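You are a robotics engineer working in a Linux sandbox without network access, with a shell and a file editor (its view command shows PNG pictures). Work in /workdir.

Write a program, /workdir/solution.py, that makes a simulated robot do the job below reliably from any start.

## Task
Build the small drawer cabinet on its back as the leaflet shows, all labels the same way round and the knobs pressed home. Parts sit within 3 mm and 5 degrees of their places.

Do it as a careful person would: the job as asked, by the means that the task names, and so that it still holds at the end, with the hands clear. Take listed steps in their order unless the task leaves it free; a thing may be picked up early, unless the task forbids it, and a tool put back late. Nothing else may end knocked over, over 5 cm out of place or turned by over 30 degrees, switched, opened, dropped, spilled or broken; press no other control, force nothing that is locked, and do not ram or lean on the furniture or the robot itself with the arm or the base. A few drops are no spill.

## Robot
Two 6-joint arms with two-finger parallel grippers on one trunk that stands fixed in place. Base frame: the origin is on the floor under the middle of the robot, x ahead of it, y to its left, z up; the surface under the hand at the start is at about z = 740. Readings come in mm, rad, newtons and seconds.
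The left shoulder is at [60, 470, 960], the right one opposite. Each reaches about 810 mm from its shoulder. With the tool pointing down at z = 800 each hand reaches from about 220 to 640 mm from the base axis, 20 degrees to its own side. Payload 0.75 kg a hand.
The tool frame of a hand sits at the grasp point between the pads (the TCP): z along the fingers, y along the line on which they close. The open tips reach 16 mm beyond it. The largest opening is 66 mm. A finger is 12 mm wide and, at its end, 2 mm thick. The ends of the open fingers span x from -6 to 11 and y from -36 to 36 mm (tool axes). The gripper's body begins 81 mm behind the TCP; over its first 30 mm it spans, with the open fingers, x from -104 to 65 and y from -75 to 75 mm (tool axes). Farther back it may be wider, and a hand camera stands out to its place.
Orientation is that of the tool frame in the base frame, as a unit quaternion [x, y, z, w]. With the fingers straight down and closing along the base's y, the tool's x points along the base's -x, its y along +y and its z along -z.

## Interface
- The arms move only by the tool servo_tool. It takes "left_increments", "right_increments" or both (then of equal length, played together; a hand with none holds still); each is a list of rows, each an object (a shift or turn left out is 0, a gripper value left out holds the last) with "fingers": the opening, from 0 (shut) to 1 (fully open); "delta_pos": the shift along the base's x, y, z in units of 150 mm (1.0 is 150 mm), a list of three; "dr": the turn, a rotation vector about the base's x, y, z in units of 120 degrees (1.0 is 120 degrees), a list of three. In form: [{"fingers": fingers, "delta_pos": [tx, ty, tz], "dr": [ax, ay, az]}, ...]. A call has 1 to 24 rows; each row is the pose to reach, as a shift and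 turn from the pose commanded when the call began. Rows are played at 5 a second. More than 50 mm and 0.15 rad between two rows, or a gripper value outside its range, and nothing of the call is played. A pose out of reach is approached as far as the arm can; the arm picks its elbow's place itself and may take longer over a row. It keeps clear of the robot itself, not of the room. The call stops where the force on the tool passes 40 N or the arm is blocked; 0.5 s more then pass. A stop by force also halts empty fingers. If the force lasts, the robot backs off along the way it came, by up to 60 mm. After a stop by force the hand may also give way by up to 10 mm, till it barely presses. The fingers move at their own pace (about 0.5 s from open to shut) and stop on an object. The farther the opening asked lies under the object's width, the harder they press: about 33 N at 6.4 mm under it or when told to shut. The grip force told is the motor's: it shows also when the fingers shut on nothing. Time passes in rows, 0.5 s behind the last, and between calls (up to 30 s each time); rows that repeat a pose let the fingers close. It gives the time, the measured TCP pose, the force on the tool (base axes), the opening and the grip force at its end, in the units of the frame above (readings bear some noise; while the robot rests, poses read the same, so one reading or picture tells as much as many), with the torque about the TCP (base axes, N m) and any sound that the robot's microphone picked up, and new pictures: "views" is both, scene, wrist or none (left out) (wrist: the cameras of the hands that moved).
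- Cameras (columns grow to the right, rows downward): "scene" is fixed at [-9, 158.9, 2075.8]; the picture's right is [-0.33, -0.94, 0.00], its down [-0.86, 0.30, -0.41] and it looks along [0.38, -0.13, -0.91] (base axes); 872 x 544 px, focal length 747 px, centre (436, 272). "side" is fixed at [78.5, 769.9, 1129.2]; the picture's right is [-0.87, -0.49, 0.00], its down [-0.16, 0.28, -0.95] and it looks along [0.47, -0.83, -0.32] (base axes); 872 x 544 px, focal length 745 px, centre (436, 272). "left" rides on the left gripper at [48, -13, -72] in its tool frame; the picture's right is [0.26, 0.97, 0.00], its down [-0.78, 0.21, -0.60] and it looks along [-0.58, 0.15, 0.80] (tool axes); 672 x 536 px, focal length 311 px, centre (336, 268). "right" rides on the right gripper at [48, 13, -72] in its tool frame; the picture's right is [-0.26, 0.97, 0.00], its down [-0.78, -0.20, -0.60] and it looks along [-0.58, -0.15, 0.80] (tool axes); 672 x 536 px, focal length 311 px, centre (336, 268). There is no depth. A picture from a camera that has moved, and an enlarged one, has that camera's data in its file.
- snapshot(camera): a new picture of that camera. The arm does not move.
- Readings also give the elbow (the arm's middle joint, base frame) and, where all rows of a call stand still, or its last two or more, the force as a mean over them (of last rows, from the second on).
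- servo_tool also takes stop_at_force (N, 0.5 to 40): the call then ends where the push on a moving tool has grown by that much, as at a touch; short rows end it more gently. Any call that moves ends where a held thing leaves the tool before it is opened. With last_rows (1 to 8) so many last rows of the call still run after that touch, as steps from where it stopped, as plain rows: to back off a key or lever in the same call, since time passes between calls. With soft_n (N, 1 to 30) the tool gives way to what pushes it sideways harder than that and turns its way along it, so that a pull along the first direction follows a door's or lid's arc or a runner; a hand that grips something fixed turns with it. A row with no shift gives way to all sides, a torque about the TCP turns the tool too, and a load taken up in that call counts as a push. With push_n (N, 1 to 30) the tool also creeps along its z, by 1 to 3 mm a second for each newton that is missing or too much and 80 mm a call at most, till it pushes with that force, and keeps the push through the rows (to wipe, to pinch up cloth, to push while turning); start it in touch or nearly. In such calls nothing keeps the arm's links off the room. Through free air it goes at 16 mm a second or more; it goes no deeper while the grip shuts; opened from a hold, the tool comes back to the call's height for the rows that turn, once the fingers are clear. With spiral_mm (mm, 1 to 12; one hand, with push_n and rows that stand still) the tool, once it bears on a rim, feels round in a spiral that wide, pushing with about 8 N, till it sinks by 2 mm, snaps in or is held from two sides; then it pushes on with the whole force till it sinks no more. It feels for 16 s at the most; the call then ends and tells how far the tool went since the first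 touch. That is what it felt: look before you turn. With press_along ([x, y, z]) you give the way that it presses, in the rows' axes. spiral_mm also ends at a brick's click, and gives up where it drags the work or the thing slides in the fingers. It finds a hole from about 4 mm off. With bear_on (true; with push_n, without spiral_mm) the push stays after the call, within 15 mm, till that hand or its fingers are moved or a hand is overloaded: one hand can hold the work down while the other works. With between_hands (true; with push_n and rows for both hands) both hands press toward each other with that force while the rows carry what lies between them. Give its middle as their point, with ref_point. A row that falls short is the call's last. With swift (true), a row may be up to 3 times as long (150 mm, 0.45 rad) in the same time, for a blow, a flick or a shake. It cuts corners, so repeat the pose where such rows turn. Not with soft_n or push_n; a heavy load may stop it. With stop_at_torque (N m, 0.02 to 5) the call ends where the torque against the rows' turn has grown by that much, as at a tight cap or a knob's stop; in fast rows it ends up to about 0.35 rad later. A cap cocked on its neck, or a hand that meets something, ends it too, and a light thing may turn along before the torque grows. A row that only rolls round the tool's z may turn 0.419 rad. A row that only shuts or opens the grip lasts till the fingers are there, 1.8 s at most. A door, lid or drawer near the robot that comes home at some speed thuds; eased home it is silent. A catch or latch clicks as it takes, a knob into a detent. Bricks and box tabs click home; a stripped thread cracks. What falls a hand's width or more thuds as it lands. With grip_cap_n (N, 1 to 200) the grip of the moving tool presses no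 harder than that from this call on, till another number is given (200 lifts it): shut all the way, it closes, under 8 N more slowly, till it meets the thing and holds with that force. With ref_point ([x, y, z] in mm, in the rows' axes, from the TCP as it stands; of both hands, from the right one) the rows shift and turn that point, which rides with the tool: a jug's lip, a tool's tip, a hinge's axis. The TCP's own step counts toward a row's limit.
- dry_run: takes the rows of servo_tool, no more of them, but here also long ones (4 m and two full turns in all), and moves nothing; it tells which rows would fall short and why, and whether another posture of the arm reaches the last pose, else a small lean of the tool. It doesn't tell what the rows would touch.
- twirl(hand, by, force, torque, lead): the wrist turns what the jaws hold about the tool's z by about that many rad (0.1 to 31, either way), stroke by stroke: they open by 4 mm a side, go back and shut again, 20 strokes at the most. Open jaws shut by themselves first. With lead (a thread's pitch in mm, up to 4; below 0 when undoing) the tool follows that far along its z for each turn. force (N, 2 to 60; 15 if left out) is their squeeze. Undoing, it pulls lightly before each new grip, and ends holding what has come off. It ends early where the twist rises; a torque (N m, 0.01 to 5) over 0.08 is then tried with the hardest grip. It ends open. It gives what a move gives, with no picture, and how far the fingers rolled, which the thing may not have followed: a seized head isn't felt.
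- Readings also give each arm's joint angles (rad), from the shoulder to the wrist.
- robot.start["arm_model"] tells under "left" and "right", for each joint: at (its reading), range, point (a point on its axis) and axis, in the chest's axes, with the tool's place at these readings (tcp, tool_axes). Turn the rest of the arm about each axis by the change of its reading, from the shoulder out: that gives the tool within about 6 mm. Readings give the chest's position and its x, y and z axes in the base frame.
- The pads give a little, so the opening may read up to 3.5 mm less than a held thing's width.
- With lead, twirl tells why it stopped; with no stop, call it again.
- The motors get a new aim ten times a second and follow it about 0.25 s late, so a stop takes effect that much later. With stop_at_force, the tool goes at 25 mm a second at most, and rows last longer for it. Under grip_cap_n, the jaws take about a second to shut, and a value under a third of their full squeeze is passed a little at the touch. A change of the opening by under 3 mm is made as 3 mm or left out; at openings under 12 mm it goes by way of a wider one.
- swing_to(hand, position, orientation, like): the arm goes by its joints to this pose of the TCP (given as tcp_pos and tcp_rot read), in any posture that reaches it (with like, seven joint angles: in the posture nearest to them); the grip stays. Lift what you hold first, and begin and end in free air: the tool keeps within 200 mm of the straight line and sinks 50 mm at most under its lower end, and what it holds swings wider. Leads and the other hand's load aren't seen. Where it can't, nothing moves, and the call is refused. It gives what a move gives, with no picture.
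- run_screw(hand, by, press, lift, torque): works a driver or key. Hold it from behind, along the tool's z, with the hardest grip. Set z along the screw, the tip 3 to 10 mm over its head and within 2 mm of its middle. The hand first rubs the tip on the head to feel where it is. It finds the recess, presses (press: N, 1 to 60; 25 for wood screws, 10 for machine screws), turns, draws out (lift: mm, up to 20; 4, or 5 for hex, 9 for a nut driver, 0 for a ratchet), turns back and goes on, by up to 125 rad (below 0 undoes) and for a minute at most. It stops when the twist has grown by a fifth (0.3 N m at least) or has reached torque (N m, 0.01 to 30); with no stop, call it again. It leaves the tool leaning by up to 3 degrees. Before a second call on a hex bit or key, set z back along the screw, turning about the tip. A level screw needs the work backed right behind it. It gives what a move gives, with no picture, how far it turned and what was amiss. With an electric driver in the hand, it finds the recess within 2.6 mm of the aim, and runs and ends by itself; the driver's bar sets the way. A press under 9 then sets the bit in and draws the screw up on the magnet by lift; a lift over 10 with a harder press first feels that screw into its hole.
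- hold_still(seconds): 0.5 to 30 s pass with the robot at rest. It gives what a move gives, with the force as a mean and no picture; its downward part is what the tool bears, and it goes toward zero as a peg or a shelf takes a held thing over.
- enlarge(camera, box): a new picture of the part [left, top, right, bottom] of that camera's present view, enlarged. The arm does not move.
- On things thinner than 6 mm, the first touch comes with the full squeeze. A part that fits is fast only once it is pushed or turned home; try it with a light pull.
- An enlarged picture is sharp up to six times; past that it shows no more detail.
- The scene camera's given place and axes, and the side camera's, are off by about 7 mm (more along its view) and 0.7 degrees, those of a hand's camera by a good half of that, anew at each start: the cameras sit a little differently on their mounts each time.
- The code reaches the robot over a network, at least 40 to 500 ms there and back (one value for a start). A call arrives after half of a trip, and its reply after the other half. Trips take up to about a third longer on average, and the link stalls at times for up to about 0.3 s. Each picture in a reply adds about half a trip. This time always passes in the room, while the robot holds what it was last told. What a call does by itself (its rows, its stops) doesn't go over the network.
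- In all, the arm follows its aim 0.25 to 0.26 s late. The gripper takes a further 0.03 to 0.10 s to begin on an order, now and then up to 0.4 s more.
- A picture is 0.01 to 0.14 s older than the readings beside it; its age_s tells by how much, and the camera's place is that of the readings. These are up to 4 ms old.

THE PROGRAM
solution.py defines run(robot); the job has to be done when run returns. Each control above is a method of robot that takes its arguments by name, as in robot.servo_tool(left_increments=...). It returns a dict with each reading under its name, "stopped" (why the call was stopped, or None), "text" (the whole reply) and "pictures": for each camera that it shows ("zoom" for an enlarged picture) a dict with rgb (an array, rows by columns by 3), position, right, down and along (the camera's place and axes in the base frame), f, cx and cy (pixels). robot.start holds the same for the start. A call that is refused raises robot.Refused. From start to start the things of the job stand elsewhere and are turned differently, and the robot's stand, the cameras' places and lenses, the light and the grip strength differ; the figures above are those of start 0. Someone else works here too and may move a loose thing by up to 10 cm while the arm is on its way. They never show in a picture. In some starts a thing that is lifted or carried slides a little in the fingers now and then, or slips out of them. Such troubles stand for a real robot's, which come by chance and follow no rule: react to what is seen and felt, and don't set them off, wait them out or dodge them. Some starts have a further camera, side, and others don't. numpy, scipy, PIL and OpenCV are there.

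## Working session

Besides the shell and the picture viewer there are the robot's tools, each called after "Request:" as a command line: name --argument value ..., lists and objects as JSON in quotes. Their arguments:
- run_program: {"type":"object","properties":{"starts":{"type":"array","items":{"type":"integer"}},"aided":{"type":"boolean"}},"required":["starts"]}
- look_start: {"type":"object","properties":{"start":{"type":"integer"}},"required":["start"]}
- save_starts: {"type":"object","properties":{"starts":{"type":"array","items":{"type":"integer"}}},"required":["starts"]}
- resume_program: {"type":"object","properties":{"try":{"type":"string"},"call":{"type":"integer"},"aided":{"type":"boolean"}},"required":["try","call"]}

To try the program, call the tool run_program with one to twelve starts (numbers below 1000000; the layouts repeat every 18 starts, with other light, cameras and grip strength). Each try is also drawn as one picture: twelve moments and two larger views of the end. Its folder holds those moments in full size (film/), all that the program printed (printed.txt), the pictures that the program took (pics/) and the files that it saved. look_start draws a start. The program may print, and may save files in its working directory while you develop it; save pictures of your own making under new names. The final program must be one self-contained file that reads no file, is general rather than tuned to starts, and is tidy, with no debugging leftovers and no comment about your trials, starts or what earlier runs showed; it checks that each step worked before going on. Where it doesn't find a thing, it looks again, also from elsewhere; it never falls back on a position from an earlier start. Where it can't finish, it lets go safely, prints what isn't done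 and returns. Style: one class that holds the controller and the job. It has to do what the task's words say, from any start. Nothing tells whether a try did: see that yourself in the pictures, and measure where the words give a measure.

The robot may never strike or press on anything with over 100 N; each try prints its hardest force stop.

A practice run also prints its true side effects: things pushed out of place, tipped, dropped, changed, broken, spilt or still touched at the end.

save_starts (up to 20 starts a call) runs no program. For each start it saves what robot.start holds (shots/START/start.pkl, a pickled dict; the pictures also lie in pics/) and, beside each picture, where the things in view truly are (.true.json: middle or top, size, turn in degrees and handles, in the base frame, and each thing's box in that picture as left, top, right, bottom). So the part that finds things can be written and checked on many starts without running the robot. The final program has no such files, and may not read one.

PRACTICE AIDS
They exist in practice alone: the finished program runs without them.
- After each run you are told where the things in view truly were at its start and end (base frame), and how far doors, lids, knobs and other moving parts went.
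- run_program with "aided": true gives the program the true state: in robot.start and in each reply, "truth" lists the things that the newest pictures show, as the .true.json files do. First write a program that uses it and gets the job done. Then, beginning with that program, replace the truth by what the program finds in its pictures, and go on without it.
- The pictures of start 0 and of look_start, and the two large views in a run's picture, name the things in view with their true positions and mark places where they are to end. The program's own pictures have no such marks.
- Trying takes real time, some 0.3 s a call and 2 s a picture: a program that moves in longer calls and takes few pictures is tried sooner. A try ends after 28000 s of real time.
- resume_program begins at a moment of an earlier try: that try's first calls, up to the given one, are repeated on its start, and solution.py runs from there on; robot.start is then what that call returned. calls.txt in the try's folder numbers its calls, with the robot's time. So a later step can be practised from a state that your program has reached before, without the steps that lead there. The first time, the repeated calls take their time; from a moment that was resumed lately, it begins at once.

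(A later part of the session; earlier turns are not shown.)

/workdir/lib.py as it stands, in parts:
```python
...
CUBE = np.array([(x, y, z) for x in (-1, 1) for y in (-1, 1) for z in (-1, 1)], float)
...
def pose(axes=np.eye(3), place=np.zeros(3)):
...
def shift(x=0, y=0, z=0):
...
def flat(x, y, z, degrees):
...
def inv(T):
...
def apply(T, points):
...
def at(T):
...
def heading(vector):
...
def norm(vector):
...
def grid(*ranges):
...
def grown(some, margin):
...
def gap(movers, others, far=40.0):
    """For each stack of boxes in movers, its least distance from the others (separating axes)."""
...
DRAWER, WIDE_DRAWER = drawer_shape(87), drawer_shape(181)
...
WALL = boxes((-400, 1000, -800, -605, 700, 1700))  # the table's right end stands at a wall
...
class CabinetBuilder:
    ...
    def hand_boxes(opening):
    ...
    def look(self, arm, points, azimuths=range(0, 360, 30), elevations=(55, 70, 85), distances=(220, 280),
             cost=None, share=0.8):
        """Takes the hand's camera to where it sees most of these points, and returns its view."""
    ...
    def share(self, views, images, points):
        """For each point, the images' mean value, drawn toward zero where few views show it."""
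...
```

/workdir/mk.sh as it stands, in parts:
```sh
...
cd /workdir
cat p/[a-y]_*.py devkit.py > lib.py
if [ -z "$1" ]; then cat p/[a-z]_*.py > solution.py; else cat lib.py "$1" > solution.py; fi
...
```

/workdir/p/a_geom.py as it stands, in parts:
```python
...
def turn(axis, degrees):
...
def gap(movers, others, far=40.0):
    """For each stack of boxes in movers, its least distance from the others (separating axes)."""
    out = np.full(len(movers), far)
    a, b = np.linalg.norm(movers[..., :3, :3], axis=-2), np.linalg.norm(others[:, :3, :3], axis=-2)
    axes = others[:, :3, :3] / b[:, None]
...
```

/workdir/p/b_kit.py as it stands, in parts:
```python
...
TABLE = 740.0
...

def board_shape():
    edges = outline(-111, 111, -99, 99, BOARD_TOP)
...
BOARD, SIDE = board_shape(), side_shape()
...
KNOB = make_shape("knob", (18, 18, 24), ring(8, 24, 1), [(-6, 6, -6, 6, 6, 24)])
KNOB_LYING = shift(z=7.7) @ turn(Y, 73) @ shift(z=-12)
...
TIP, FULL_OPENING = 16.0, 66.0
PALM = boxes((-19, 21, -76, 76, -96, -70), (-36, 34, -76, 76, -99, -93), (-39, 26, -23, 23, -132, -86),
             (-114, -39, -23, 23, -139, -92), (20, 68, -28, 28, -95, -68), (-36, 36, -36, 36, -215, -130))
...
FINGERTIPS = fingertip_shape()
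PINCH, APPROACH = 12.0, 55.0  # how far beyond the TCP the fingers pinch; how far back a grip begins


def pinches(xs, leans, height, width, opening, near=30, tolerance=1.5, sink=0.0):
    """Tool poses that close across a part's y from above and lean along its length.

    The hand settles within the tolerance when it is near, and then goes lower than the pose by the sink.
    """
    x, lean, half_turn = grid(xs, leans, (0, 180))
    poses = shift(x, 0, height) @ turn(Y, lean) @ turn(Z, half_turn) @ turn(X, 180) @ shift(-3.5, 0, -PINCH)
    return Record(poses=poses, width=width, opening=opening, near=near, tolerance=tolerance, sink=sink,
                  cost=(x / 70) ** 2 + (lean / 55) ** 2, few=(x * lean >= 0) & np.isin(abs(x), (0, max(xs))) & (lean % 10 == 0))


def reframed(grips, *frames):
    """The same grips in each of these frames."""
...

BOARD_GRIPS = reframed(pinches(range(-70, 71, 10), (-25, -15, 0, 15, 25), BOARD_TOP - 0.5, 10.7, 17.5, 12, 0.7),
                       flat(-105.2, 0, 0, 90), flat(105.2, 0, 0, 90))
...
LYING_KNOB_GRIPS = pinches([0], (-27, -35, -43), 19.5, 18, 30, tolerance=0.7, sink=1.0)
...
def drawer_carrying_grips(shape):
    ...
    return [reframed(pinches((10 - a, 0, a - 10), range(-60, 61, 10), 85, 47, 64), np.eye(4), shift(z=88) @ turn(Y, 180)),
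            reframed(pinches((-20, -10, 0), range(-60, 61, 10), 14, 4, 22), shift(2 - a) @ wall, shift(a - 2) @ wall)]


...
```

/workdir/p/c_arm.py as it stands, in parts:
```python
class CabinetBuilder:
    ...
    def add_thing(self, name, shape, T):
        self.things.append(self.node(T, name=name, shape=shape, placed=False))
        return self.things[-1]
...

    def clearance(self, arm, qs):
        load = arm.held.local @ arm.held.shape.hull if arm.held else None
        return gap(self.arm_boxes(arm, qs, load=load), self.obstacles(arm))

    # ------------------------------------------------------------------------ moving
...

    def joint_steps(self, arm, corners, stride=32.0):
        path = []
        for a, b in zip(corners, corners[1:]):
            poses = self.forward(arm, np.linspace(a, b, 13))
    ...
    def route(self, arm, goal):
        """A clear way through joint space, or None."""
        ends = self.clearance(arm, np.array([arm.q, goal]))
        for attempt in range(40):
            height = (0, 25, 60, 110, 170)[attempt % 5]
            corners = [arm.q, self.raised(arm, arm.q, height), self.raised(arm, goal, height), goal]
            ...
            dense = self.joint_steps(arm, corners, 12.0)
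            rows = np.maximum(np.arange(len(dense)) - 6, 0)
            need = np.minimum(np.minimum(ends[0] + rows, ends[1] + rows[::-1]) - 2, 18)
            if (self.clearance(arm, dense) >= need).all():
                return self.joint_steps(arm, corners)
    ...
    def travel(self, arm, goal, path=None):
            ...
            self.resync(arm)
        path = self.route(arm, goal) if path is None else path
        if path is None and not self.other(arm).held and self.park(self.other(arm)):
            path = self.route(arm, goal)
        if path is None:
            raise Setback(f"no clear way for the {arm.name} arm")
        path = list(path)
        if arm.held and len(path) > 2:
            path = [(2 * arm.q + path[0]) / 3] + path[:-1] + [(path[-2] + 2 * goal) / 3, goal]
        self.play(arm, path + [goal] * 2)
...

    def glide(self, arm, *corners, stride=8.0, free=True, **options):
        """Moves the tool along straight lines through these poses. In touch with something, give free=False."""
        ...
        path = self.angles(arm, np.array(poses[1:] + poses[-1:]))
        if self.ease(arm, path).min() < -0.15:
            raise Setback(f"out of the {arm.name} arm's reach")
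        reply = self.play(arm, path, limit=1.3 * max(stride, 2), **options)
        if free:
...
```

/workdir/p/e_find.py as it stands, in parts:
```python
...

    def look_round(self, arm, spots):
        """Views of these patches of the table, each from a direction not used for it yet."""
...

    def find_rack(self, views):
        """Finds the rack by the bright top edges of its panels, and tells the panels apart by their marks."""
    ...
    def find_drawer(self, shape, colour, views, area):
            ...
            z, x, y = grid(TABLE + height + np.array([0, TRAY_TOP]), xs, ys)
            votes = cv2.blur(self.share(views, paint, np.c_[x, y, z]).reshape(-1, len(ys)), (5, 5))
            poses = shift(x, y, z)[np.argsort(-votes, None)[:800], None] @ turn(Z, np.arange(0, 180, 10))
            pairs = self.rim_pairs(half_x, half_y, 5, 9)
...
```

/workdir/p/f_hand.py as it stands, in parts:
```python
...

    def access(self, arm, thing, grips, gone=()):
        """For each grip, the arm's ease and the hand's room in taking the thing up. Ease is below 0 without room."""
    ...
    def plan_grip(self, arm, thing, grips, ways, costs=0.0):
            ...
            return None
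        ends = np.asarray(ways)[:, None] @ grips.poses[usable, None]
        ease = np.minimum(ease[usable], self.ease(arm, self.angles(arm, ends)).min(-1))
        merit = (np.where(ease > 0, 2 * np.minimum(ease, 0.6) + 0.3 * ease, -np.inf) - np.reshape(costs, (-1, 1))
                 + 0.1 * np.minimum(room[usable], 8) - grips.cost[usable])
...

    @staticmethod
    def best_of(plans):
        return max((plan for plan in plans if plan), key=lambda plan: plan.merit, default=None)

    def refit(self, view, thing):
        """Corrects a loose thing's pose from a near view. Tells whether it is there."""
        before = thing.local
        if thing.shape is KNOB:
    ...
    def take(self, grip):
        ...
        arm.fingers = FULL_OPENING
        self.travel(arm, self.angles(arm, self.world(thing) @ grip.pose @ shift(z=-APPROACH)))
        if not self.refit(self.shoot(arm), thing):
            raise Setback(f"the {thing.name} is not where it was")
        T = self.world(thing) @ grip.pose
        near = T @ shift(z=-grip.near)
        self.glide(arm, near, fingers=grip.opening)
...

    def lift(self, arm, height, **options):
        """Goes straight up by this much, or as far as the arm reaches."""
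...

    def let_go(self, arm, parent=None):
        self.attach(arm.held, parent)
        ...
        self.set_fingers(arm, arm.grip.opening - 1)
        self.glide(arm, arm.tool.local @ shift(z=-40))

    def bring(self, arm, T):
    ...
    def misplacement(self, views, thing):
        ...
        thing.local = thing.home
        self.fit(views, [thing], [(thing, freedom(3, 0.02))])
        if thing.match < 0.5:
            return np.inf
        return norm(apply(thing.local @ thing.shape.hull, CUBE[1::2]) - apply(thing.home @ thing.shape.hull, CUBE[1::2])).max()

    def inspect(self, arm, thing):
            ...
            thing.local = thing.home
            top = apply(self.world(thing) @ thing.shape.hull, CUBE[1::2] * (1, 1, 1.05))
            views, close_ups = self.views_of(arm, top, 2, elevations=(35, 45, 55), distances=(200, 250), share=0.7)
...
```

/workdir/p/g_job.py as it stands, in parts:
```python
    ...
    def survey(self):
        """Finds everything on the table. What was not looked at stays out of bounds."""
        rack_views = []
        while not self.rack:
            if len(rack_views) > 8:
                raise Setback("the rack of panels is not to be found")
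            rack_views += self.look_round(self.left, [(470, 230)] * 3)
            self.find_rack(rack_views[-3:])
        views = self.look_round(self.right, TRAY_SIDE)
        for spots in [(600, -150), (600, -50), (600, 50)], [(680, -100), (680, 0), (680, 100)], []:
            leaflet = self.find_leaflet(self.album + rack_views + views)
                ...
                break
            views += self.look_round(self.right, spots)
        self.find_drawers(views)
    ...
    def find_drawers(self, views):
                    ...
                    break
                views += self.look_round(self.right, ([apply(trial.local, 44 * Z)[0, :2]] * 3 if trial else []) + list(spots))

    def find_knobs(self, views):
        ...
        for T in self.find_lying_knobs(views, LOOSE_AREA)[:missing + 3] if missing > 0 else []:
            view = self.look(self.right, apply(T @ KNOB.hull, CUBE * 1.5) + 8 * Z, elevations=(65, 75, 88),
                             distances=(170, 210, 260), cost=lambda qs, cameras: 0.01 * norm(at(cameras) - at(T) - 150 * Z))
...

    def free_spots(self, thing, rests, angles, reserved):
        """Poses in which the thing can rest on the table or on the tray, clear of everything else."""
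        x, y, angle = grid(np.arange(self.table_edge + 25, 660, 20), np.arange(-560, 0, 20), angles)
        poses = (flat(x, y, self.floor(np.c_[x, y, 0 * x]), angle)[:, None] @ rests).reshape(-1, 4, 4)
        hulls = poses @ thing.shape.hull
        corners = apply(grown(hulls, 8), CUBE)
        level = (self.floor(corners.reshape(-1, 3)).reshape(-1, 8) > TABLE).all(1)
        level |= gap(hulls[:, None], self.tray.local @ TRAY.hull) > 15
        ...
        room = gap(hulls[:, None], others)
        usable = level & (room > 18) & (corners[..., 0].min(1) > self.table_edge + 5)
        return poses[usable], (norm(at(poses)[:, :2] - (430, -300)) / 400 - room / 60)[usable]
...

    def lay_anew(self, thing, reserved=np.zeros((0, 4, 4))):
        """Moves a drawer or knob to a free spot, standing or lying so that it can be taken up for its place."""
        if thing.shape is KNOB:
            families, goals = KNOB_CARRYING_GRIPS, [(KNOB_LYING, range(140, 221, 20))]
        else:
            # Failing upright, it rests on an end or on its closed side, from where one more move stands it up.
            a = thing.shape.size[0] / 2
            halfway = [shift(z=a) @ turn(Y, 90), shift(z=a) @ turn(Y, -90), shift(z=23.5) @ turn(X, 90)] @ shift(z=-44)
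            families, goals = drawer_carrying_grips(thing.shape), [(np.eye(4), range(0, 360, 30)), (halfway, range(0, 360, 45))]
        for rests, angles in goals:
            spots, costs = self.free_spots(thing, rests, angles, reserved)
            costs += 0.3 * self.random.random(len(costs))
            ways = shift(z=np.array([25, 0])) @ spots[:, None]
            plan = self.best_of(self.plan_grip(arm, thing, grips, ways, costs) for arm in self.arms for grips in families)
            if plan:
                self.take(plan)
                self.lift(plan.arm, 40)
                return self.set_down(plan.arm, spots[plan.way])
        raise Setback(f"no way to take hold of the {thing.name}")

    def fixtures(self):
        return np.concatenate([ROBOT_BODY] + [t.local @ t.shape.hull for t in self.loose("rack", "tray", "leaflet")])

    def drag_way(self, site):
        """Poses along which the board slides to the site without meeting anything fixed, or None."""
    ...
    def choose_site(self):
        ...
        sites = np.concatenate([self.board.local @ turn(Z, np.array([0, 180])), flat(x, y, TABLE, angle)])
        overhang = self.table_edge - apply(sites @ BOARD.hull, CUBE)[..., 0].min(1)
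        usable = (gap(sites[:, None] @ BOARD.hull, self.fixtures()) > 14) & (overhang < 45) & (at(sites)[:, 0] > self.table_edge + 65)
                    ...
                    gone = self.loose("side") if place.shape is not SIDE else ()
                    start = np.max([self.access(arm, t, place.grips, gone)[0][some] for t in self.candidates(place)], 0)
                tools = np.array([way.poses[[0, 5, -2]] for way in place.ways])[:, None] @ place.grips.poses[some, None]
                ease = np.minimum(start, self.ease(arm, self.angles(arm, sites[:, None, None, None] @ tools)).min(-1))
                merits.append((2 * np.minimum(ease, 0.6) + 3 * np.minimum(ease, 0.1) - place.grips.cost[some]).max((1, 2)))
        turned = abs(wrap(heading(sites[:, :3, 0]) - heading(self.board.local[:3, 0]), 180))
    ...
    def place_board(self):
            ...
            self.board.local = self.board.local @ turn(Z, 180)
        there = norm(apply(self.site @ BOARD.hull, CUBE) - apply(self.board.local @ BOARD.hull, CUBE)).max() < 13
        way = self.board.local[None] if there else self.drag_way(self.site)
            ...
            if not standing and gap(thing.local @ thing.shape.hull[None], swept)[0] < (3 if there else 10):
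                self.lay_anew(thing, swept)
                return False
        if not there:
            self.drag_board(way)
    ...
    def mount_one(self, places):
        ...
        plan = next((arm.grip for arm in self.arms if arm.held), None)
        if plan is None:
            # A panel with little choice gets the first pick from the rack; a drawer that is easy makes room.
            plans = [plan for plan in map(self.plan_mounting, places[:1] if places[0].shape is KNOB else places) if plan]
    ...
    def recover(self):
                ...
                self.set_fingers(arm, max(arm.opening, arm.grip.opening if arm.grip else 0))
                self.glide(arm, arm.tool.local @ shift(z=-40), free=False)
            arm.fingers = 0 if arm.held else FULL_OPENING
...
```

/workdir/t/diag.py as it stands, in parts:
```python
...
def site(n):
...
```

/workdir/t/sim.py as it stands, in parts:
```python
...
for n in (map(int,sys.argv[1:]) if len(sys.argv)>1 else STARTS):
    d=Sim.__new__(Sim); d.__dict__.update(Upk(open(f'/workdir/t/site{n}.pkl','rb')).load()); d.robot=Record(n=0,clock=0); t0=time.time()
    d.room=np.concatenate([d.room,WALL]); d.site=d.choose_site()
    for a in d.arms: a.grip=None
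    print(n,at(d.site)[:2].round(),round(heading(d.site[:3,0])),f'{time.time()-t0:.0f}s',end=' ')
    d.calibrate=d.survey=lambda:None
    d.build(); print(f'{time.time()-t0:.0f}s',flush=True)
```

```bash
cd /workdir && cat > /tmp/e.py <<'E'
import sys; sys.path.insert(0,'/workdir/t')
from ed import *
sub('p/b_kit.py','''def board_shape():''','''def corners(shape, T, scale=1):
    """The corners of a part's hull at these poses; every second one is a top corner."""
    return apply(T @ shape.hull[0], CUBE * scale)


def board_shape():''',
'PINCH, APPROACH = 12.0, 55.0  # how far beyond the TCP the fingers pinch; how far back a grip begins',
'PINCH, APPROACH, RETREAT = 12.0, 55.0, 40.0  # how far beyond the TCP the fingers pinch, and how far back a grip begins and ends')
sub('p/f_hand.py',
'return norm(apply(thing.local @ thing.shape.hull, CUBE[1::2]) - apply(thing.home @ thing.shape.hull, CUBE[1::2])).max()',
'return norm(corners(thing.shape, thing.local) - corners(thing.shape, thing.home))[1::2].max()',
'top = apply(self.world(thing) @ thing.shape.hull, CUBE[1::2] * (1, 1, 1.05))','top = corners(thing.shape, self.world(thing), (1, 1, 1.05))[1::2]',
'self.fit(views, [thing], [(thing, freedom(3, 0.02))])','self.fit(views, [thing], [(thing, np.array([1.5, 1, 3, 0.004, 0.02, 0.006]))])',
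'''        ends = np.asarray(ways)[:, None] @ grips.poses[usable, None]
''','''        ends = np.asarray(ways)[:, None] @ grips.poses[usable, None]
        ends = np.concatenate([ends, ends[:, :, -1:] @ shift(z=-RETREAT)], 2)
''',
'''        self.glide(arm, arm.tool.local @ shift(z=-40))
''','''        self.draw_back(arm)
''')
cut('p/f_hand.py','    def lift(self','    def let_go','''    def displace(self, arm, vector, **options):
        """Shifts the tool by this much, or as far as the arm reaches."""
        poses = pose(place=np.linspace(0, vector, 9)) @ arm.tool.local
        ease = self.ease(arm, self.angles(arm, poses))
        reached = np.cumprod(ease > min(ease[0] - 0.02, -0.1)).sum()
        self.glide(arm, poses[reached - 1], **options)

    def lift(self, arm, height, **options):
        self.displace(arm, height * Z, **options)

    def draw_back(self, arm, **options):
        self.displace(arm, -RETREAT * arm.tool.local[:3, 2], **options)

''')
sub('p/g_job.py','apply(T @ KNOB.hull, CUBE * 1.5) + 8 * Z','corners(KNOB, T, 1.5) + 8 * Z',
'apply(sites @ BOARD.hull, CUBE)','corners(BOARD, sites)',
'norm(apply(self.site @ BOARD.hull, CUBE) - apply(self.board.local @ BOARD.hull, CUBE))','norm(corners(BOARD, self.site) - corners(BOARD, self.board.local))',
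'self.glide(arm, arm.tool.local @ shift(z=-40), free=False)','self.draw_back(arm, free=False)',
'''        corners = apply(grown(hulls, 8), CUBE)
        level = (self.floor(corners.reshape(-1, 3))''','''        rims = apply(grown(hulls, 8), CUBE)
        level = (self.floor(rims.reshape(-1, 3))''','(corners[..., 0].min(1) > self.table_edge + 5)','(rims[..., 0].min(1) > self.table_edge + 5)',
'(room > 18)','(room > 13)',
'''                ease = np.minimum(start, self.ease(arm, self.angles(arm, sites[:, None, None, None] @ tools)).min(-1))
''','''                ease = np.minimum(start, [self.ease(arm, self.angles(arm, site @ tools)).min(-1) for site in sites])
''',
'''        rack_views = []
        while not self.rack:
            if len(rack_views) > 8:
                raise Setback("the rack of panels is not to be found")
            rack_views += self.look_round(self.left, [(470, 230)] * 3)
            self.find_rack(rack_views[-3:])
        views = self.look_round(self.right, TRAY_SIDE)
''','''        rack_views, views = [], []
        for y in 230, 160, 300, 230:
            self.look_round(self.left, [(470, y)] * 3, rack_views, (100, 150, 90))
            if self.find_rack(rack_views[-4:]):
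                break
        else:
            raise Setback("the rack of panels is not to be found")
        self.look_round(self.right, TRAY_SIDE, views)
''',
'views += self.look_round(self.right, spots)','self.look_round(self.right, spots, views)',
'views += self.look_round(self.right, ([apply(trial.local, 44 * Z)[0, :2]] * 3 if trial else []) + list(spots))','self.look_round(self.right, ([apply(trial.local, 44 * Z)[0, :2]] * 2 if trial else []) + list(spots), views)',
'views = self.look_round(self.right, TRAY_SIDE)','views = self.look_round(self.right, TRAY_SIDE, [])')
cut('p/e_find.py','    def look_round','    def find_rack','''    def look_round(self, arm, spots, views, extent=(90, 90, 50)):
        """Adds views of these patches of the table, each from a place not used yet."""
        self.park(self.other(arm))
        for x, y in spots:
            centre = np.array([x, y, TABLE + extent[2]])

            def cost(qs, cameras):
                near = sum(np.maximum(1 - norm(at(cameras) - at(view.local)) / 130, 0) for view in views)
                ways = (at(cameras) - centre) / norm(at(cameras) - centre)[:, None]
                return 0.3 * abs(qs - arm.q).sum(1) + 3 * near - 2 * ways[:, 2]
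            patch = centre + np.transpose(grid((-1, 0, 1), (-1, 0, 1), 0)) * extent
            view = self.look(arm, patch, elevations=(50, 62, 75, 88), distances=(260, 310), cost=cost, share=0.65)
            views += [view] if view else []
        return views

''')
sub('p/e_find.py','''            votes = cv2.blur(self.share(views, paint, np.c_[x, y, z]).reshape(-1, len(ys)), (5, 5))
''','''            votes = self.share(views, paint, np.c_[x, y, z])
            for leaflet in self.loose("leaflet"):
                behind, aside, _ = apply(inv(leaflet.local), np.c_[x, y, z]).T
                votes[(behind > -15) & (abs(aside) < 260)] = 0
            votes = cv2.blur(votes.reshape(-1, len(ys)), (5, 5))
''')
sub('p/c_arm.py','''        ends = self.clearance(arm, np.array([arm.q, goal]))
        for attempt in range(40):
''','''        ends = self.clearance(arm, np.array([arm.q, goal]))
        for attempt in range(60 if ends[1] > 0 else 0):
''','''            rows = np.maximum(np.arange(len(dense)) - 6, 0)
            need = np.minimum(np.minimum(ends[0] + rows, ends[1] + rows[::-1]) - 2, 18)
''','''            # Little room at either end is put up with only near that end.
            rows = np.maximum(np.arange(len(dense)) - 6, 0)
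            need = np.minimum(np.where(rows, max(ends[0], 2) + rows, ends[0]), ends[1] + rows[::-1])
            need = np.minimum(need - 2, 18 if attempt < 40 else 10)
''','''        path = self.route(arm, goal) if path is None else path
        if path is None and not self.other(arm).held and self.park(self.other(arm)):
''','''        if path is None:
            self.make_way(arm, goal[None], 40)
            path = self.route(arm, goal)
        if path is None and not self.other(arm).held and self.park(self.other(arm)):
''','''    def glide(self''','''    def make_way(self, arm, qs, distance):
        """Parks the other arm if it is empty and nearer than this to where the arm is going."""
        other = self.other(arm)
        if not other.held and gap(self.arm_boxes(arm, qs, load=self.load(arm)), self.arm_boxes(other, other.q)).min() < distance:
            self.park(other)

    def glide(self''','''        reply = self.play(arm, path, limit=1.3''','''        self.make_way(arm, path, 15)
        reply = self.play(arm, path, limit=1.3''',
'''    def clearance(self, arm, qs):
        load = arm.held.local @ arm.held.shape.hull if arm.held else None
        return gap(self.arm_boxes(arm, qs, load=load), self.obstacles(arm))
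''','''    @staticmethod
    def load(arm):
        return arm.held.local @ arm.held.shape.hull if arm.held else None

    def clearance(self, arm, qs):
        return gap(self.arm_boxes(arm, qs, load=self.load(arm)), self.obstacles(arm))
''','''    def joint_steps(self, arm, corners, stride=32.0):
        path = []
        for a, b in zip(corners, corners[1:]):''','''    def joint_steps(self, arm, stations, stride=32.0):
        path = []
        for a, b in zip(stations, stations[1:]):''')
s=open('/workdir/p/c_arm.py').read(); import re
s=re.sub(r'\bcorners\b','stations',s); open('/workdir/p/c_arm.py','w').write(s)
sub('p/c_arm.py','''        if self.ease(arm, path).min() < -0.15:''','''        if self.ease(arm, path).min() < min(self.ease(arm, np.array([arm.q, arm.aim])).min() - 0.05, -0.15):''')
E
python /tmp/e.py && ./mk.sh x/full.py && (timeout 550 /usr/bin/time -f %MkB python t/sim.py 0 1 2 4 6 8 > t/simA.txt 2>&1 & timeout 550 python t/sim.py 10 12 13 14 15 17 > t/simB.txt 2>&1; wait; cat t/simA.txt t/simB.txt | uniq | sed 's/side:.*uprigh[^ ]*/.../')
```

```text
timeout: failed to run command ‘/usr/bin/time’: No such file or directory
10 [382. -34.] -100 6s yellow*:r0.7/13 ->(513,-300) board*:r2.1/0 ... blue d:r1.8/5 wide d:r0.6/10 Setback: no way to take hold of the green drawer.
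red dr*:r2.5/10 ->(529,-180) red dr:r0.6/10 Setback: no way to take hold of the yellow drawer.
Setback: no way to take hold of the green drawer.
Setback: no way to take hold of the yellow drawer.
Setback: no way to take hold of the green drawer.
Stopped: no way to take hold of the green drawer.
16s
12 [370. -22.] -100 7s yellow*:r2.3/13 ->(477,-520) board*:r2.1/0 ... yellow:r1.9/0 blue d:r1.8/5 green:r1.7/14 wide d:r0.4/10 red dr*:r0.7/38 Setback: no clear way for the right arm.
red dr*:r0.7/38 Setback: no clear way for the right arm.
Stopped: no clear way for the right arm.
13s
13 [370.  26.] -100 9s yellow*:r0.9/29 ->(357,-520) board*:r1.7/15 ... green:r1.4/20 wide d:r1.1/0 yellow:r1.0/10 blue d:r0.8/0 Setback: no way to take hold of the red drawer.
Setback: no way to take hold of the red drawer.
Stopped: no way to take hold of the red drawer.
18s
14 [334. -10.] -110 11s board*:r1.6/0 ... blue d:r1.9/1 yellow:r1.9/0 green:r1.2/5 wide d:r0.6/10 red dr*:r2.7/20 ->(445,-320) red dr*:r0.6/90 Setback: no clear way for the right arm.
red dr*:r0.7/90 Setback: no clear way for the right arm.
red dr*:r0.5/90 Setback: no clear way for the right arm.
red dr*:r0.7/90 Setback: no clear way for the right arm.
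red dr*:r0.5/90 Setback: no clear way for the right arm.
Stopped: no clear way for the right arm.
26s
15 [370.  14.] -100 8s yellow*:r2.5/0 ->(413,-220) board*:r1.9/0 ... wide d:r1.8/5 blue d:r1.8/0 yellow:r1.8/5 green:r1.5/15 red dr*:r2.9/0 ->(433,-300) red dr:r1.4/20 knob:r2.2/0 knob:r2.0/15 knob:r2.2/0 knob:r1.6/30 knob*:r1.9/0 ->(424,-300) knob:r0.2/30 16s
17 [358.   2.] -100 7s board*:l1.2/25 ... yellow:r1.8/5 blue d:r1.8/0 wide d:r1.8/0 green:r1.6/15 red dr:r1.4/16 knob:r2.3/0 knob:r2.1/15 knob:r2.3/0 knob:r1.7/30 knob:r2.1/15 14s
```

```bash
cd /workdir && cat > /tmp/e.py <<'E'
import sys; sys.path.insert(0,'/workdir/t')
from ed import *
sub('p/a_geom.py','''    out = np.full(len(movers), far)
''','''    if len(movers) > 250:
        return np.concatenate([gap(movers[k:k + 250], others, far) for k in range(0, len(movers), 250)])
    out = np.full(len(movers), far)
''')
cut('p/f_hand.py','    def access(','    @staticmethod\n    def best_of','''    def access(self, arm, thing, grips, poses=None, gone=()):
        """For each grip, the arm's ease and the hand's room in taking the thing up, where it is or at these poses."""
        starts = (self.world(thing) if poses is None else poses[:, None]) @ grips.poses
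        back, others = shift(z=-APPROACH), self.obstacles(skip=[thing, *gone])
        qs = self.angles(arm, np.array([starts, starts @ back, shift(z=0 if thing is self.board else 40) @ starts]))
        ease, hand = self.ease(arm, qs).min(0), self.hand_boxes(grips.opening)
        own = np.minimum(gap(grips.poses[:, None] @ (PALM if thing is self.board else hand), thing.shape.solid),
                         gap((grips.poses @ back)[:, None] @ self.hand_boxes(FULL_OPENING), thing.shape.hull) - 2)
        room = np.where(ease > 0, own, 0)
        for boxes_of in (lambda some: self.arm_boxes(arm, qs[0][some], grips.opening),
                         lambda some: (starts[some] @ shift(z=-25))[:, None] @ hand,
                         lambda some: grown(self.arm_boxes(arm, qs[1][some], FULL_OPENING), 2)):
            some = room > 1.5
            if some.any():
                room[some] = np.minimum(room[some], gap(boxes_of(some), others, 8.0))
        return np.where(room > 1.5, ease, -1), room

    def plan_grip(self, arm, thing, grips, ways, costs=0.0):
        """The best grip for taking the thing through one of these lists of poses, or None."""
        ease, room = self.access(arm, thing, grips)
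        usable, others = np.nonzero(ease > 0)[0], self.obstacles(skip=[thing])
        if not len(usable) or not len(ways):
            return None

        def postures(ways, grip_poses):
            tools = ways @ grip_poses
            return self.angles(arm, np.concatenate([tools, tools[..., -1:, :, :] @ shift(z=-RETREAT)], -3))
        ways = np.asarray(ways)
        ease = np.minimum(ease[usable], np.transpose([self.ease(arm, postures(ways, T)).min(-1) for T in grips.poses[usable]]))
        merit = (np.where(ease > 0, 2 * np.minimum(ease, 0.6) + 0.3 * ease, -np.inf) - np.reshape(costs, (-1, 1))
                 + 0.1 * room[usable] - grips.cost[usable])
        best = Record(merit=-np.inf)
        for batch in np.array_split(np.argsort(-merit, None), merit.size // 40 + 1)[:150]:
            w, g = np.unravel_index(batch, merit.shape)
            if merit[w[0], g[0]] <= best.merit:
                break
            qs = postures(ways[w], grips.poses[usable[g], None]).reshape(-1, 6)
            room = gap(self.arm_boxes(arm, qs, grips.opening), others, 8.0).reshape(len(w), -1).min(1)
            values = np.where(room > 1.5, merit[w, g] + 0.1 * (room - 8), -np.inf)
            k = values.argmax()
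            if values[k] > best.merit:
                best = Record(**vars(grips), arm=arm, thing=thing, pose=grips.poses[usable[g[k]]], way=w[k], merit=values[k])
        return best if best.merit > -np.inf else None

''')
sub('p/g_job.py','place.grips, gone)','place.grips, gone=gone)',
'usable = level & (room > 13) &','usable = level & (room > (22 if np.ptp(rims[0, :, 2]) > 80 else 10)) &')
cut('p/g_job.py','    def lay_anew','    def fixtures','''    def lay_anew(self, thing, reserved=np.zeros((0, 4, 4))):
        """Moves a drawer or knob to a free spot, standing or lying so that it can be taken up for its place."""
        if thing.shape is KNOB:
            families, goals = KNOB_CARRYING_GRIPS, [(KNOB_LYING, LYING_KNOB_GRIPS)]
        else:
            # Failing upright, it rests on its closed side or on an end, from where one more move stands it up.
            front, wall = families = drawer_carrying_grips(thing.shape)
            goals, a = [(np.eye(4), chosen(CELLS[0].grips, CELLS[0].grips.few))], thing.shape.size[0] / 2
            for rest, grips in (shift(z=23.5) @ turn(X, 90), wall), (shift(z=a) @ turn(Y, np.array([90, -90])), front):
                goals.append((rest @ shift(z=-44), chosen(grips, abs(grips.poses[:, 2, 2] + 0.7) < 0.1)))
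        for rests, next_grips in goals:
            spots, costs = self.free_spots(thing, rests, reserved)
            ease, room = self.access(self.right, thing, next_grips, spots)
            prospect = np.where(ease > 0.1, 2 * np.minimum(ease, 0.6) + 0.1 * room - next_grips.cost, -np.inf).max(1, initial=-np.inf)
            spots, costs = spots[prospect > -np.inf], (costs - prospect + 0.3 * self.random.random(len(costs)))[prospect > -np.inf]
            ways = shift(z=np.array([25, 0])) @ spots[:, None]
            plan = self.best_of(self.plan_grip(arm, thing, grips, ways, costs) for arm in self.arms for grips in families)
            if plan:
                self.take(plan)
                self.lift(plan.arm, 40)
                return self.set_down(plan.arm, spots[plan.way])
        raise Setback(f"no way to take hold of the {thing.name}")

''')
sub('p/g_job.py','def free_spots(self, thing, rests, angles, reserved):','def free_spots(self, thing, rests, reserved):','np.arange(-560, 0, 20), angles)','np.arange(-560, 0, 20), range(0, 360, 30))')
sub('p/b_kit.py','''BOARD_GRIPS =''','''def chosen(grips, some):
    return Record(**{**vars(grips), "poses": grips.poses[some], "cost": grips.cost[some]})


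BOARD_GRIPS =''')
E
python /tmp/e.py && cat > t/simall.sh <<'E'
cd /workdir; ./mk.sh x/full.py
timeout 550 python t/sim.py 0 1 2 4 6 8 > t/simA.txt 2>&1 & timeout 550 python t/sim.py 10 12 13 14 15 17 > t/simB.txt 2>&1; wait; cat t/simA.txt t/simB.txt | uniq | sed 's/side:.*uprigh[^ ]*/.../'
E
cat >> t/sim.py <<'E'
import resource; print('MB',resource.getrusage(resource.RUSAGE_SELF).ru_maxrss//1024)
E
bash t/simall.sh
```

```text
0 [370.  14.] -100 9s knob*:r3.1/0 ->(277,-251) board*:r1.2/15 ... wide d:r1.8/5 blue d:r1.8/0 yellow:r1.8/5 green:r1.5/15 red dr*:r4.9/0 ->(417,-280) red dr:r1.4/20 knob:r2.2/0 knob:r2.0/15 knob:r2.3/0 knob:r1.7/30 knob:r1.1/38 20s
1 [322. -58.] -10 8s board*:r1.6/15 ... wide d:r1.9/1 blue d:r1.9/1 red dr:r1.9/0 green:r1.9/1 yellow:r1.8/0 knob:r2.1/15 knob:r2.0/15 knob:r1.8/15 knob:r1.5/30 knob:r1.5/30 14s
2 [334. -22.] -110 9s board*:r-0.1/25 board*:r1.8/0 ... yellow:r1.9/0 blue d:r1.9/0 red dr:r1.5/10 green:r1.5/1 wide d:r0.2/30 Setback: out of the right arm's reach.
Setback: out of the right arm's reach.
Stopped: out of the right arm's reach.
14s
4 [358.  26.] -90 8s board*:l1.1/15 ... wide d:r1.8/5 blue d:r1.8/0 yellow:r1.7/10 green:r1.5/20 red dr*:r4.5/23 ->(437,-280) red dr:r1.3/25 knob:r2.2/0 knob:r1.9/15 knob:r2.2/0 knob:r1.6/30 knob*:r3.2/0 ->(431,-310) knob:r1.4/46 22s
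6 [370.  14.] -100 8s board*:r0.9/15 board*:r2.2/0 ... wide d:r1.8/5 blue d:r1.8/0 yellow:r1.8/5 green:r1.5/20 red dr:r-0.1/35 knob:r2.2/0 knob:r2.0/15 knob:r2.3/0 knob:r1.7/30 knob:r2.0/15 14s
8 [358.  26.] -90 8s yellow*:r3.7/39 ->(377,-220) board*:r2.2/0 ... wide d:r1.8/0 blue d:r1.8/0 yellow:r1.7/5 green:r1.5/20 red dr*:r4.9/0 ->(437,-300) red dr:r1.3/25 knob:r2.2/0 knob:r1.9/15 knob:r2.2/0 knob*:r3.3/0 ->(427,-286) knob:r1.4/46 knob*:r1.9/20 ->(417,-309) knob:r1.5/46 26s
MB 402
10 [382. -34.] -100 6s Setback: no way to take hold of the yellow drawer.
Setback: no way to take hold of the yellow drawer.
Stopped: no way to take hold of the yellow drawer.
9s
12 [370. -22.] -100 7s yellow*:r4.2/18 ->(597,-340) board*:r2.1/0 ... yellow:r1.9/5 blue d:r1.8/5 green:r1.7/14 wide d:r0.4/10 Setback: no way to take hold of the red drawer.
Setback: no way to take hold of the red drawer.
Stopped: no way to take hold of the red drawer.
47s
13 [370.  26.] -100 9s yellow*:r2.9/29 ->(357,-520) board*:r1.7/15 ... green:r1.4/20 wide d:r1.1/0 blue d:r0.8/0 yellow:r0.7/10 Setback: no way to take hold of the red drawer.
Setback: no way to take hold of the red drawer.
Stopped: no way to take hold of the red drawer.
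59s
14 [334. -10.] -110 11s board*:r1.6/0 ... blue d:r1.9/1 yellow:r1.9/0 green:r1.2/5 wide d:r0.6/10 red dr*:r4.1/20 ->(411,-278) red dr*:r4.7/20 ->(429,-280) red dr:r1.7/15 knob:r2.3/0 knob:r2.1/15 knob:r2.1/0 knob:r2.1/15 knob:r2.1/15 27s
15 [370.  14.] -100 8s yellow*:r4.5/0 ->(413,-220) board*:r1.0/15 ... wide d:r1.8/5 blue d:r1.8/0 yellow:r1.8/5 green:r1.5/15 red dr*:r4.9/0 ->(433,-300) red dr:r1.4/20 knob:r2.2/0 knob:r2.0/15 knob:r2.2/0 knob:r1.6/30 knob*:r3.1/0 ->(433,-311) knob:r1.4/46 23s
17 [358.   2.] -100 7s board*:l1.2/25 ... yellow:r1.8/5 blue d:r1.8/0 wide d:r1.8/0 green:r1.6/15 red dr:r1.4/16 knob:r2.3/0 knob:r2.1/15 knob:r2.3/0 knob:r1.7/30 knob:r2.1/15 12s
MB 459
```

```bash
cd /workdir && cat > t/dg2.py <<'E'
import sys; sys.path.insert(0,'/workdir'); sys.path.insert(0,'/workdir/t')
from diag import *
for n in (2,12):
    d=site(n); d.room=np.concatenate([d.room,WALL]); d.board.local=s={2:flat(334,-22,740,-110),12:flat(370,-22,740,-100)}[n]; arm=d.right
    t=[t for t in d.things if 'wide' in t.name][0]; d.things=[x for x in d.things if x.shape.kind not in('drawer','side','plain panel','slotted panel','upright') or x is t]
    p=CELLS[0]; g=p.grips; e,room=d.access(arm,t,g); x,lean,h=grid(range(-20,21,10),range(-35,36,5),(0,180))
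    ways=s@np.array([w.poses for w in p.ways]); Q=d.angles(arm,ways[:,None]@g.poses[:,None]); E=d.ease(arm,Q).min(-1).max(0)
    print(n,at(t.local).round(),heading(t.local[:3,0]).round())
    for k in np.nonzero((x==0)&(lean%15==0))[0]:
        print(lean[k],h[k],'pick',e[k].round(2),room[k].round(1),d.angles(arm,t.local@g.poses[k]),'place',E[k].round(2),Q[0,k,1],Q[0,k,-1])
d=site(12); d.room=np.concatenate([d.room,WALL]); t=[t for t in d.things if 'red' in t.name][0]; d.things=[x for x in d.things if x.shape.kind!='drawer' or x is t]
for g in drawer_carrying_grips(DRAWER):
    diag(d,t,g); e,room=d.access(d.right,t,g); print((e>0).sum())
E
python t/dg2.py
```

```text
2 [ 486. -430.  752.] 0.0
-30 0 pick 0.1 7.6 [ 0.13  0.2   2.2  -0.34  0.22 -2.71] place -0.65 [ 1.25  1.13  0.2  -0.27  2.27 -0.05] [ 1.14  1.26  0.2  -0.05  2.2  -0.1 ]
-30 180 pick 0.16 7.6 [ 0.13  0.21  2.18 -0.31  0.24  0.4 ] place -0.65 [ 1.25  1.12  0.2  -0.28  2.27  3.09] [ 1.14  1.26  0.2  -0.05  2.21  3.04]
-15 0 pick -1.0 0.0 [ 0.12  0.28  1.99 -0.07  0.62 -2.98] place 0.01 [ 1.26  0.81  0.74 -0.24  1.79  0.03] [ 1.13  0.94  0.75 -0.02  1.71 -0.09]
-15 180 pick 1.0 7.6 [ 0.12  0.29  1.96 -0.07  0.63  0.16] place -0.47 [ 1.26  0.77  0.81 -0.24  1.76 -3.1 ] [ 1.13  0.9   0.82 -0.02  1.68  3.05]
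0 0 pick -1.0 0.0 [ 0.1   0.4   1.74 -0.01  0.99 -3.04] place 1.0 [ 1.26  0.55  1.19 -0.25  1.35  0.08] [ 1.13  0.68  1.2  -0.    1.25 -0.1 ]
0 180 pick 1.0 7.6 [ 0.1   0.42  1.71 -0.01  1.01  0.1 ] place -0.29 [ 1.26  0.53  1.23 -0.26  1.33 -3.05] [ 1.12  0.66  1.25 -0.    1.23  3.05]
15 0 pick -1.0 0.0 [ 0.09  0.57  1.47  0.01  1.36 -3.06] place 1.0 [ 1.26  0.37  1.52 -0.31  0.94  0.14] [ 1.11  0.51  1.53  0.04  0.83 -0.13]
15 180 pick 1.0 7.6 [0.09 0.59 1.44 0.01 1.37 0.08] place -0.11 [ 1.26  0.35  1.56 -0.31  0.93 -3.  ] [1.11 0.5  1.57 0.04 0.81 3.01]
30 0 pick -1.0 0.0 [ 0.08  0.77  1.18  0.03  1.71 -3.07] place 0.75 [ 1.25  0.25  1.79 -0.44  0.54  0.27] [ 1.1   0.41  1.8   0.15  0.42 -0.24]
30 180 pick 0.58 7.6 [0.08 0.8  1.14 0.03 1.73 0.08] place 0.14 [ 1.25  0.24  1.82 -0.45  0.53 -2.86] [1.1  0.4  1.83 0.15 0.4  2.89]
12 [ 535. -437.  751.] 0.0
-30 0 pick 0.18 7.6 [ 0.1   0.32  2.01 -0.21  0.3  -2.86] place -0.66 [ 1.22  1.13  0.2  -0.38  2.21 -0.29] [ 1.12  1.27  0.2  -0.18  2.18 -0.34]
-30 180 pick 0.29 7.6 [ 0.1   0.33  1.98 -0.2   0.32  0.26] place -0.66 [ 1.22  1.12  0.2  -0.38  2.21  2.85] [ 1.12  1.26  0.2  -0.18  2.19  2.8 ]
-15 0 pick -1.0 0.0 [ 0.09  0.41  1.77 -0.06  0.71 -3.02] place -0.19 [ 1.21  0.76  0.85 -0.28  1.69 -0.18] [ 1.09  0.97  0.7  -0.09  1.72 -0.3 ]
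-15 180 pick 1.0 7.6 [ 0.09  0.42  1.74 -0.06  0.73  0.12] place 0.05 [ 1.21  0.72  0.91 -0.28  1.66  2.97] [ 1.09  0.93  0.77 -0.09  1.69  2.84]
0 0 pick -1.0 0.0 [ 0.08  0.55  1.49 -0.02  1.1  -3.06] place 1.0 [ 1.19  0.52  1.25 -0.24  1.26 -0.15] [ 1.06  0.71  1.16 -0.01  1.27 -0.33]
0 180 pick 1.0 7.6 [ 0.08  0.57  1.45 -0.02  1.12  0.08] place -0.02 [ 1.19  0.5   1.29 -0.25  1.24  2.99] [ 1.06  0.69  1.2  -0.01  1.25  2.81]
15 0 pick -1.0 0.0 [ 0.07  0.74  1.17  0.    1.5  -3.07] place 1.0 [ 1.16  0.35  1.56 -0.2   0.86 -0.18] [ 1.03  0.55  1.48  0.11  0.87 -0.43]
15 180 pick 0.79 7.6 [0.07 0.77 1.12 0.   1.52 0.07] place 0.02 [ 1.15  0.33  1.59 -0.21  0.85  2.96] [1.02 0.53 1.51 0.12 0.85 2.7 ]
30 0 pick -1.0 0.0 [ 0.06  1.    0.73  0.02  1.93 -3.07] place 0.92 [ 1.11  0.24  1.81 -0.1   0.46 -0.28] [ 0.98  0.45  1.74  0.41  0.51 -0.73]
30 180 pick -1.0 0.0 [0.06 1.04 0.66 0.02 1.96 0.07] place 0.26 [ 1.11  0.23  1.84 -0.1   0.44  2.85] [0.98 0.44 1.76 0.43 0.49 2.39]
red drawer [ 699. -381.  741.] x [-0.31 -0.95  0.03] z [0.   0.03 1.  ] 156 reach 6 room 58
    [ 686. -420.  834.] [ 0.2   0.59 -0.78] [0.16 0.31 0.13] {}
    [ 687. -415.  838.] [ 0.2   0.59 -0.78] [0.15 0.27 0.08] {}
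    [ 687. -417.  837.] [ 0.24  0.71 -0.66] [0.15 0.44 0.31] {'room': 1.6}
0
red drawer [ 699. -381.  741.] x [-0.31 -0.95  0.03] z [0.   0.03 1.  ] 156 reach 0 room 20
    [ 702. -424.  798.] [-0.48  0.13 -0.87] [-0.7  -0.66 -0.66] {'own': -7.8}
    [ 728. -345.  796.] [-0.48  0.13 -0.87] [-0.71 -0.66 -0.66] {'own': -7.8}
    [ 708. -426.  794.] [-0.48  0.13 -0.87] [-0.71 -0.66 -0.66] {'own': -6.3}
0
```

```bash
cd /workdir && cat > /tmp/e.py <<'E'
import sys; sys.path.insert(0,'/workdir/t')
from ed import *
sub('p/b_kit.py','''def pinches(xs, leans, height, width, opening, near=30, tolerance=1.5, sink=0.0):''','''def pinches(xs, leans, height, width, opening, near=30, tolerance=1.5, sink=0.0, cant=0):''',
'''    The hand settles within the tolerance when it is near, and then goes lower than the pose by the sink.
''','''    The hand settles within the tolerance when it is near, and then goes lower than the pose by the sink.
    It comes canted crosswise by so many degrees; the part then tips into line as the fingers shut.
''','''tolerance=tolerance, sink=sink,
                  cost=(x / 70) ** 2 + (lean / 55) ** 2,''','''tolerance=tolerance, sink=sink,
                  cant=shift(z=height) @ turn(X, cant) @ shift(z=-height), cost=(x / 70) ** 2 + (lean / 55) ** 2 + abs(cant) / 6,
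                 ''',
'''            reframed(pinches((-20, -10, 0), range(-60, 61, 10), 14, 4, 22), shift(2 - a) @ wall, shift(a - 2) @ wall)]
''','''            reframed(pinches((-20, -10, 0), range(-60, 61, 10), 14, 4, 22), shift(2 - a) @ wall, shift(a - 2) @ wall),
            *(pinches((20 - a, 0, a - 20), range(-30, 31, 15), 79, 47, 65, cant=cant) for cant in (-14, 14))]
''')
sub('p/f_hand.py','''        starts = (self.world(thing) if poses is None else poses[:, None]) @ grips.poses
''','''        tools = grips.cant @ grips.poses
        starts = (self.world(thing) if poses is None else poses[:, None]) @ tools
''','gap(grips.poses[:, None] @ (PALM','gap(tools[:, None] @ (PALM','gap((grips.poses @ back)[:, None]','gap((tools @ back)[:, None]',
'self.world(thing) @ grip.pose @ shift(z=-APPROACH)','self.world(thing) @ grip.cant @ grip.pose @ shift(z=-APPROACH)',
'T = self.world(thing) @ grip.pose\n','T = self.world(thing) @ grip.cant @ grip.pose\n',
'''pose=grips.poses[usable[g[k]]], way=w[k], merit=values[k])''','''pose=grips.poses[usable[g[k]]], way=w[k],
                              merit=values[k], ease=ease[w[k], g[k]])''')
cut('p/g_job.py','    def lay_anew','    def fixtures','''    def resting_ways(self, thing):
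        """Ways for a drawer or knob to rest, best first, each with the grips that take it on from there."""
        if thing.shape is KNOB:
            return [(KNOB_LYING, LYING_KNOB_GRIPS)]
        place = next(cell for cell in CELLS if cell.name == thing.name)
        tools = self.site @ np.array([way.poses for way in place.ways])[:, None] @ place.grips.poses[:, None]
        fitting = self.ease(self.right, self.angles(self.right, tools)).min(-1).max(0) > 0.25
        front, wall, *_ = drawer_carrying_grips(thing.shape)
        on_side = shift(z=23.5) @ turn(X, 90) @ shift(z=-44)
        on_end = shift(z=thing.shape.size[0] / 2) @ turn(Y, np.array([90, -90])) @ shift(z=-44)
        slanted = [chosen(grips, abs(grips.poses[:, 2, 2] + 0.7) < 0.1) for grips in (wall, front)]
        return [(np.eye(4), chosen(place.grips, fitting & (place.grips.cost < 0.25))), (on_side, slanted[0]),
                (on_end, slanted[1]), (on_side, chosen(wall, wall.cost < 0.15))]

    def plan_laying(self, thing, reserved=np.zeros((0, 4, 4))):
        """A grip for moving a drawer or knob to a free spot from which it can be taken on to its place, or None."""
        families = KNOB_CARRYING_GRIPS if thing.shape is KNOB else drawer_carrying_grips(thing.shape)
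        for rests, next_grips in self.resting_ways(thing):
            spots, costs = self.free_spots(thing, rests, reserved)
            if not len(spots) or not len(next_grips.poses):
                continue
            ease, room = self.access(self.right, thing, next_grips, spots, self.loose("drawer"))
            prospect = np.where(ease > 0.15, 2 * np.minimum(ease, 0.6) + 0.1 * room - next_grips.cost, -np.inf).max(1)
            good = prospect > -np.inf
            spots, costs = spots[good], (costs - prospect + 0.3 * self.random.random(len(costs)))[good]
            ways = shift(z=np.array([25, 0])) @ spots[:, None]
            plan = self.best_of(self.plan_grip(arm, thing, grips, ways, costs) for arm in self.arms for grips in families)
            if plan:
                plan.spot = spots[plan.way]
                return plan
        return None

    def lay_anew(self, plan):
        self.take(plan)
        self.lift(plan.arm, 40)
        if plan.thing.shape is not KNOB:
            self.fit_held([self.shoot(plan.arm)], plan.thing)
        self.set_down(plan.arm, plan.spot)

''')
sub('p/g_job.py','''                self.lay_anew(thing, swept)
                return False
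''','''                plan = self.plan_laying(thing, swept)
                if plan is None:
                    raise Setback(f"the {thing.name} lies in the board's way")
                self.lay_anew(plan)
                return False
''')
cut('p/g_job.py','''            if plan is None:
                things =''','            self.take(plan)\n            self.lift(plan.arm, 60)','''            if (plan is None or plan.ease < 0.2) and places[0].shape.kind in ("drawer", "knob"):
                things = [thing for place in places for thing in self.candidates(place) if thing.moves < 4]
                detour = next(filter(None, map(self.plan_laying, sorted(things, key=lambda t: t.moves))), None)
                if detour:
                    detour.thing.moves += 1
                    self.lay_anew(detour)
                    return False
            if plan is None:
                raise Setback(f"no {places[0].name} can be taken up")
''')
sub('p/g_job.py','for thing in self.candidates(place) if thing.moves < 4]','for thing in self.candidates(place) if thing.moves < 4]')
sub('p/c_arm.py','shape=shape, placed=False)','shape=shape, placed=False, moves=0)')
sub('t/sim.py','    for a in d.arms: a.grip=None\n','    for a in d.arms: a.grip=None\n    for t in d.things: t.moves=0\n')
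sub('devkit.py','        return s\n    def draw','        for t in s.things: t.moves = getattr(t, "moves", 0)\n        return s\n    def draw')
E
python /tmp/e.py && bash t/simall.sh
```

```text
0 [370.  14.] -100 9s knob*:r3.2/0 ->(387,-374) board*:r1.2/15 ... wide d:r1.8/5 blue d:r1.8/0 yellow:r1.8/5 green:r1.5/15 red dr*:r4.7/0 ->(437,-300) red dr:r1.4/20 knob:r2.2/0 knob:r2.0/15 knob:r2.3/0 knob:r1.7/30 knob:r1.4/46 17s
1 [322. -58.] -10 8s board*:r1.6/15 ... wide d:r1.9/1 blue d:r1.9/1 red dr:r1.9/0 green:r1.9/1 yellow:r1.8/0 knob:r2.1/15 knob:r2.0/15 knob:r1.8/15 knob:r1.5/30 knob:r1.5/30 14s
2 [334. -22.] -110 9s board*:r-0.1/25 board*:r1.8/0 ... yellow:r1.9/0 blue d:r1.9/0 red dr:r1.5/10 green:r1.5/1 wide d*:r4.9/1 ->(433,-320) wide d:r1.9/0 knob:r2.2/0 knob:r2.1/15 knob:r2.1/15 knob:r2.1/15 knob*:r3.6/0 ->(423,-294) knob:r1.3/46 18s
4 [358.  26.] -90 8s board*:l1.1/15 ... wide d:r1.8/5 blue d:r1.8/0 yellow:r1.7/10 green:r1.5/20 red dr*:r4.3/23 ->(437,-280) red dr:r1.3/25 knob:r2.2/0 knob:r1.9/15 knob:r2.2/0 knob:r1.6/30 knob*:r3.2/0 ->(431,-310) knob:r1.4/46 17s
6 [370.  14.] -100 8s board*:r0.9/15 board*:r2.2/0 ... wide d:r1.8/5 blue d:r1.8/0 yellow:r1.8/5 green:r1.5/20 red dr*:r3.2/40 ->(433,-300) red dr:r1.4/20 knob:r2.2/0 knob:r2.0/15 knob:r2.3/0 knob:r1.7/30 knob:r2.0/15 16s
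8 [358.  26.] -90 8s yellow*:r3.7/39 ->(377,-220) board*:r2.2/0 ... wide d:r1.8/0 blue d:r1.8/0 yellow:r1.7/5 green:r1.5/20 red dr*:r4.7/0 ->(437,-300) red dr:r1.3/25 knob:r2.2/0 knob:r1.9/15 knob:r2.2/0 knob*:r3.3/0 ->(427,-286) knob:r1.4/46 knob*:r1.9/20 ->(417,-309) knob:r1.5/46 22s
MB 254
10 [382. -34.] -100 6s Setback: the yellow drawer lies in the board's way.
Setback: the yellow drawer lies in the board's way.
Stopped: the yellow drawer lies in the board's way.
9s
12 [370. -22.] -100 7s yellow*:r4.2/18 ->(597,-340) board*:r2.1/0 ... yellow:r1.9/5 blue d:r1.8/5 green:r1.7/14 wide d*:r4.8/1 ->(457,-340) wide d:r1.9/0 red dr*:r2.0/13 ->(457,-320) red dr:r1.5/15 knob:r2.3/0 knob:r2.1/15 knob:r2.3/0 knob:r2.0/15 knob:r2.3/0 18s
13 [370.  26.] -100 9s yellow*:r2.8/29 ->(357,-520) board*:r1.7/15 ... green:r1.4/20 wide d:r1.1/0 blue d*:r4.9/0 ->(437,-300) blue d:r1.8/5 yellow:r0.7/10 Setback: no red drawer can be taken up.
Setback: no red drawer can be taken up.
Stopped: no red drawer can be taken up.
74s
14 [334. -10.] -110 10s board*:r1.6/0 ... blue d:r1.9/1 yellow:r1.9/0 green:r1.2/5 wide d*:r4.8/1 ->(449,-340) wide d:r1.9/0 red dr*:r4.1/20 ->(429,-316) red dr*:r4.6/20 ->(449,-280) red dr:r1.7/15 knob:r2.3/0 knob:r2.1/15 knob:r2.1/0 knob:r2.1/15 knob:r2.1/15 25s
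15 [370.  14.] -100 8s yellow*:r4.5/0 ->(413,-220) board*:r1.0/15 ... wide d:r1.8/5 blue d:r1.8/0 yellow:r1.8/5 green:r1.5/15 red dr*:r4.7/0 ->(433,-300) red dr:r1.4/20 knob:r2.2/0 knob:r2.0/15 knob:r2.2/0 knob:r1.6/30 knob*:r3.1/0 ->(433,-311) knob:r1.4/46 21s
17 [358.   2.] -100 7s board*:l1.2/25 ... yellow:r1.8/5 blue d:r1.8/0 wide d:r1.8/0 green:r1.6/15 red dr:r1.4/16 knob:r2.3/0 knob:r2.1/15 knob:r2.3/0 knob:r1.7/30 knob:r2.1/15 12s
MB 460
```

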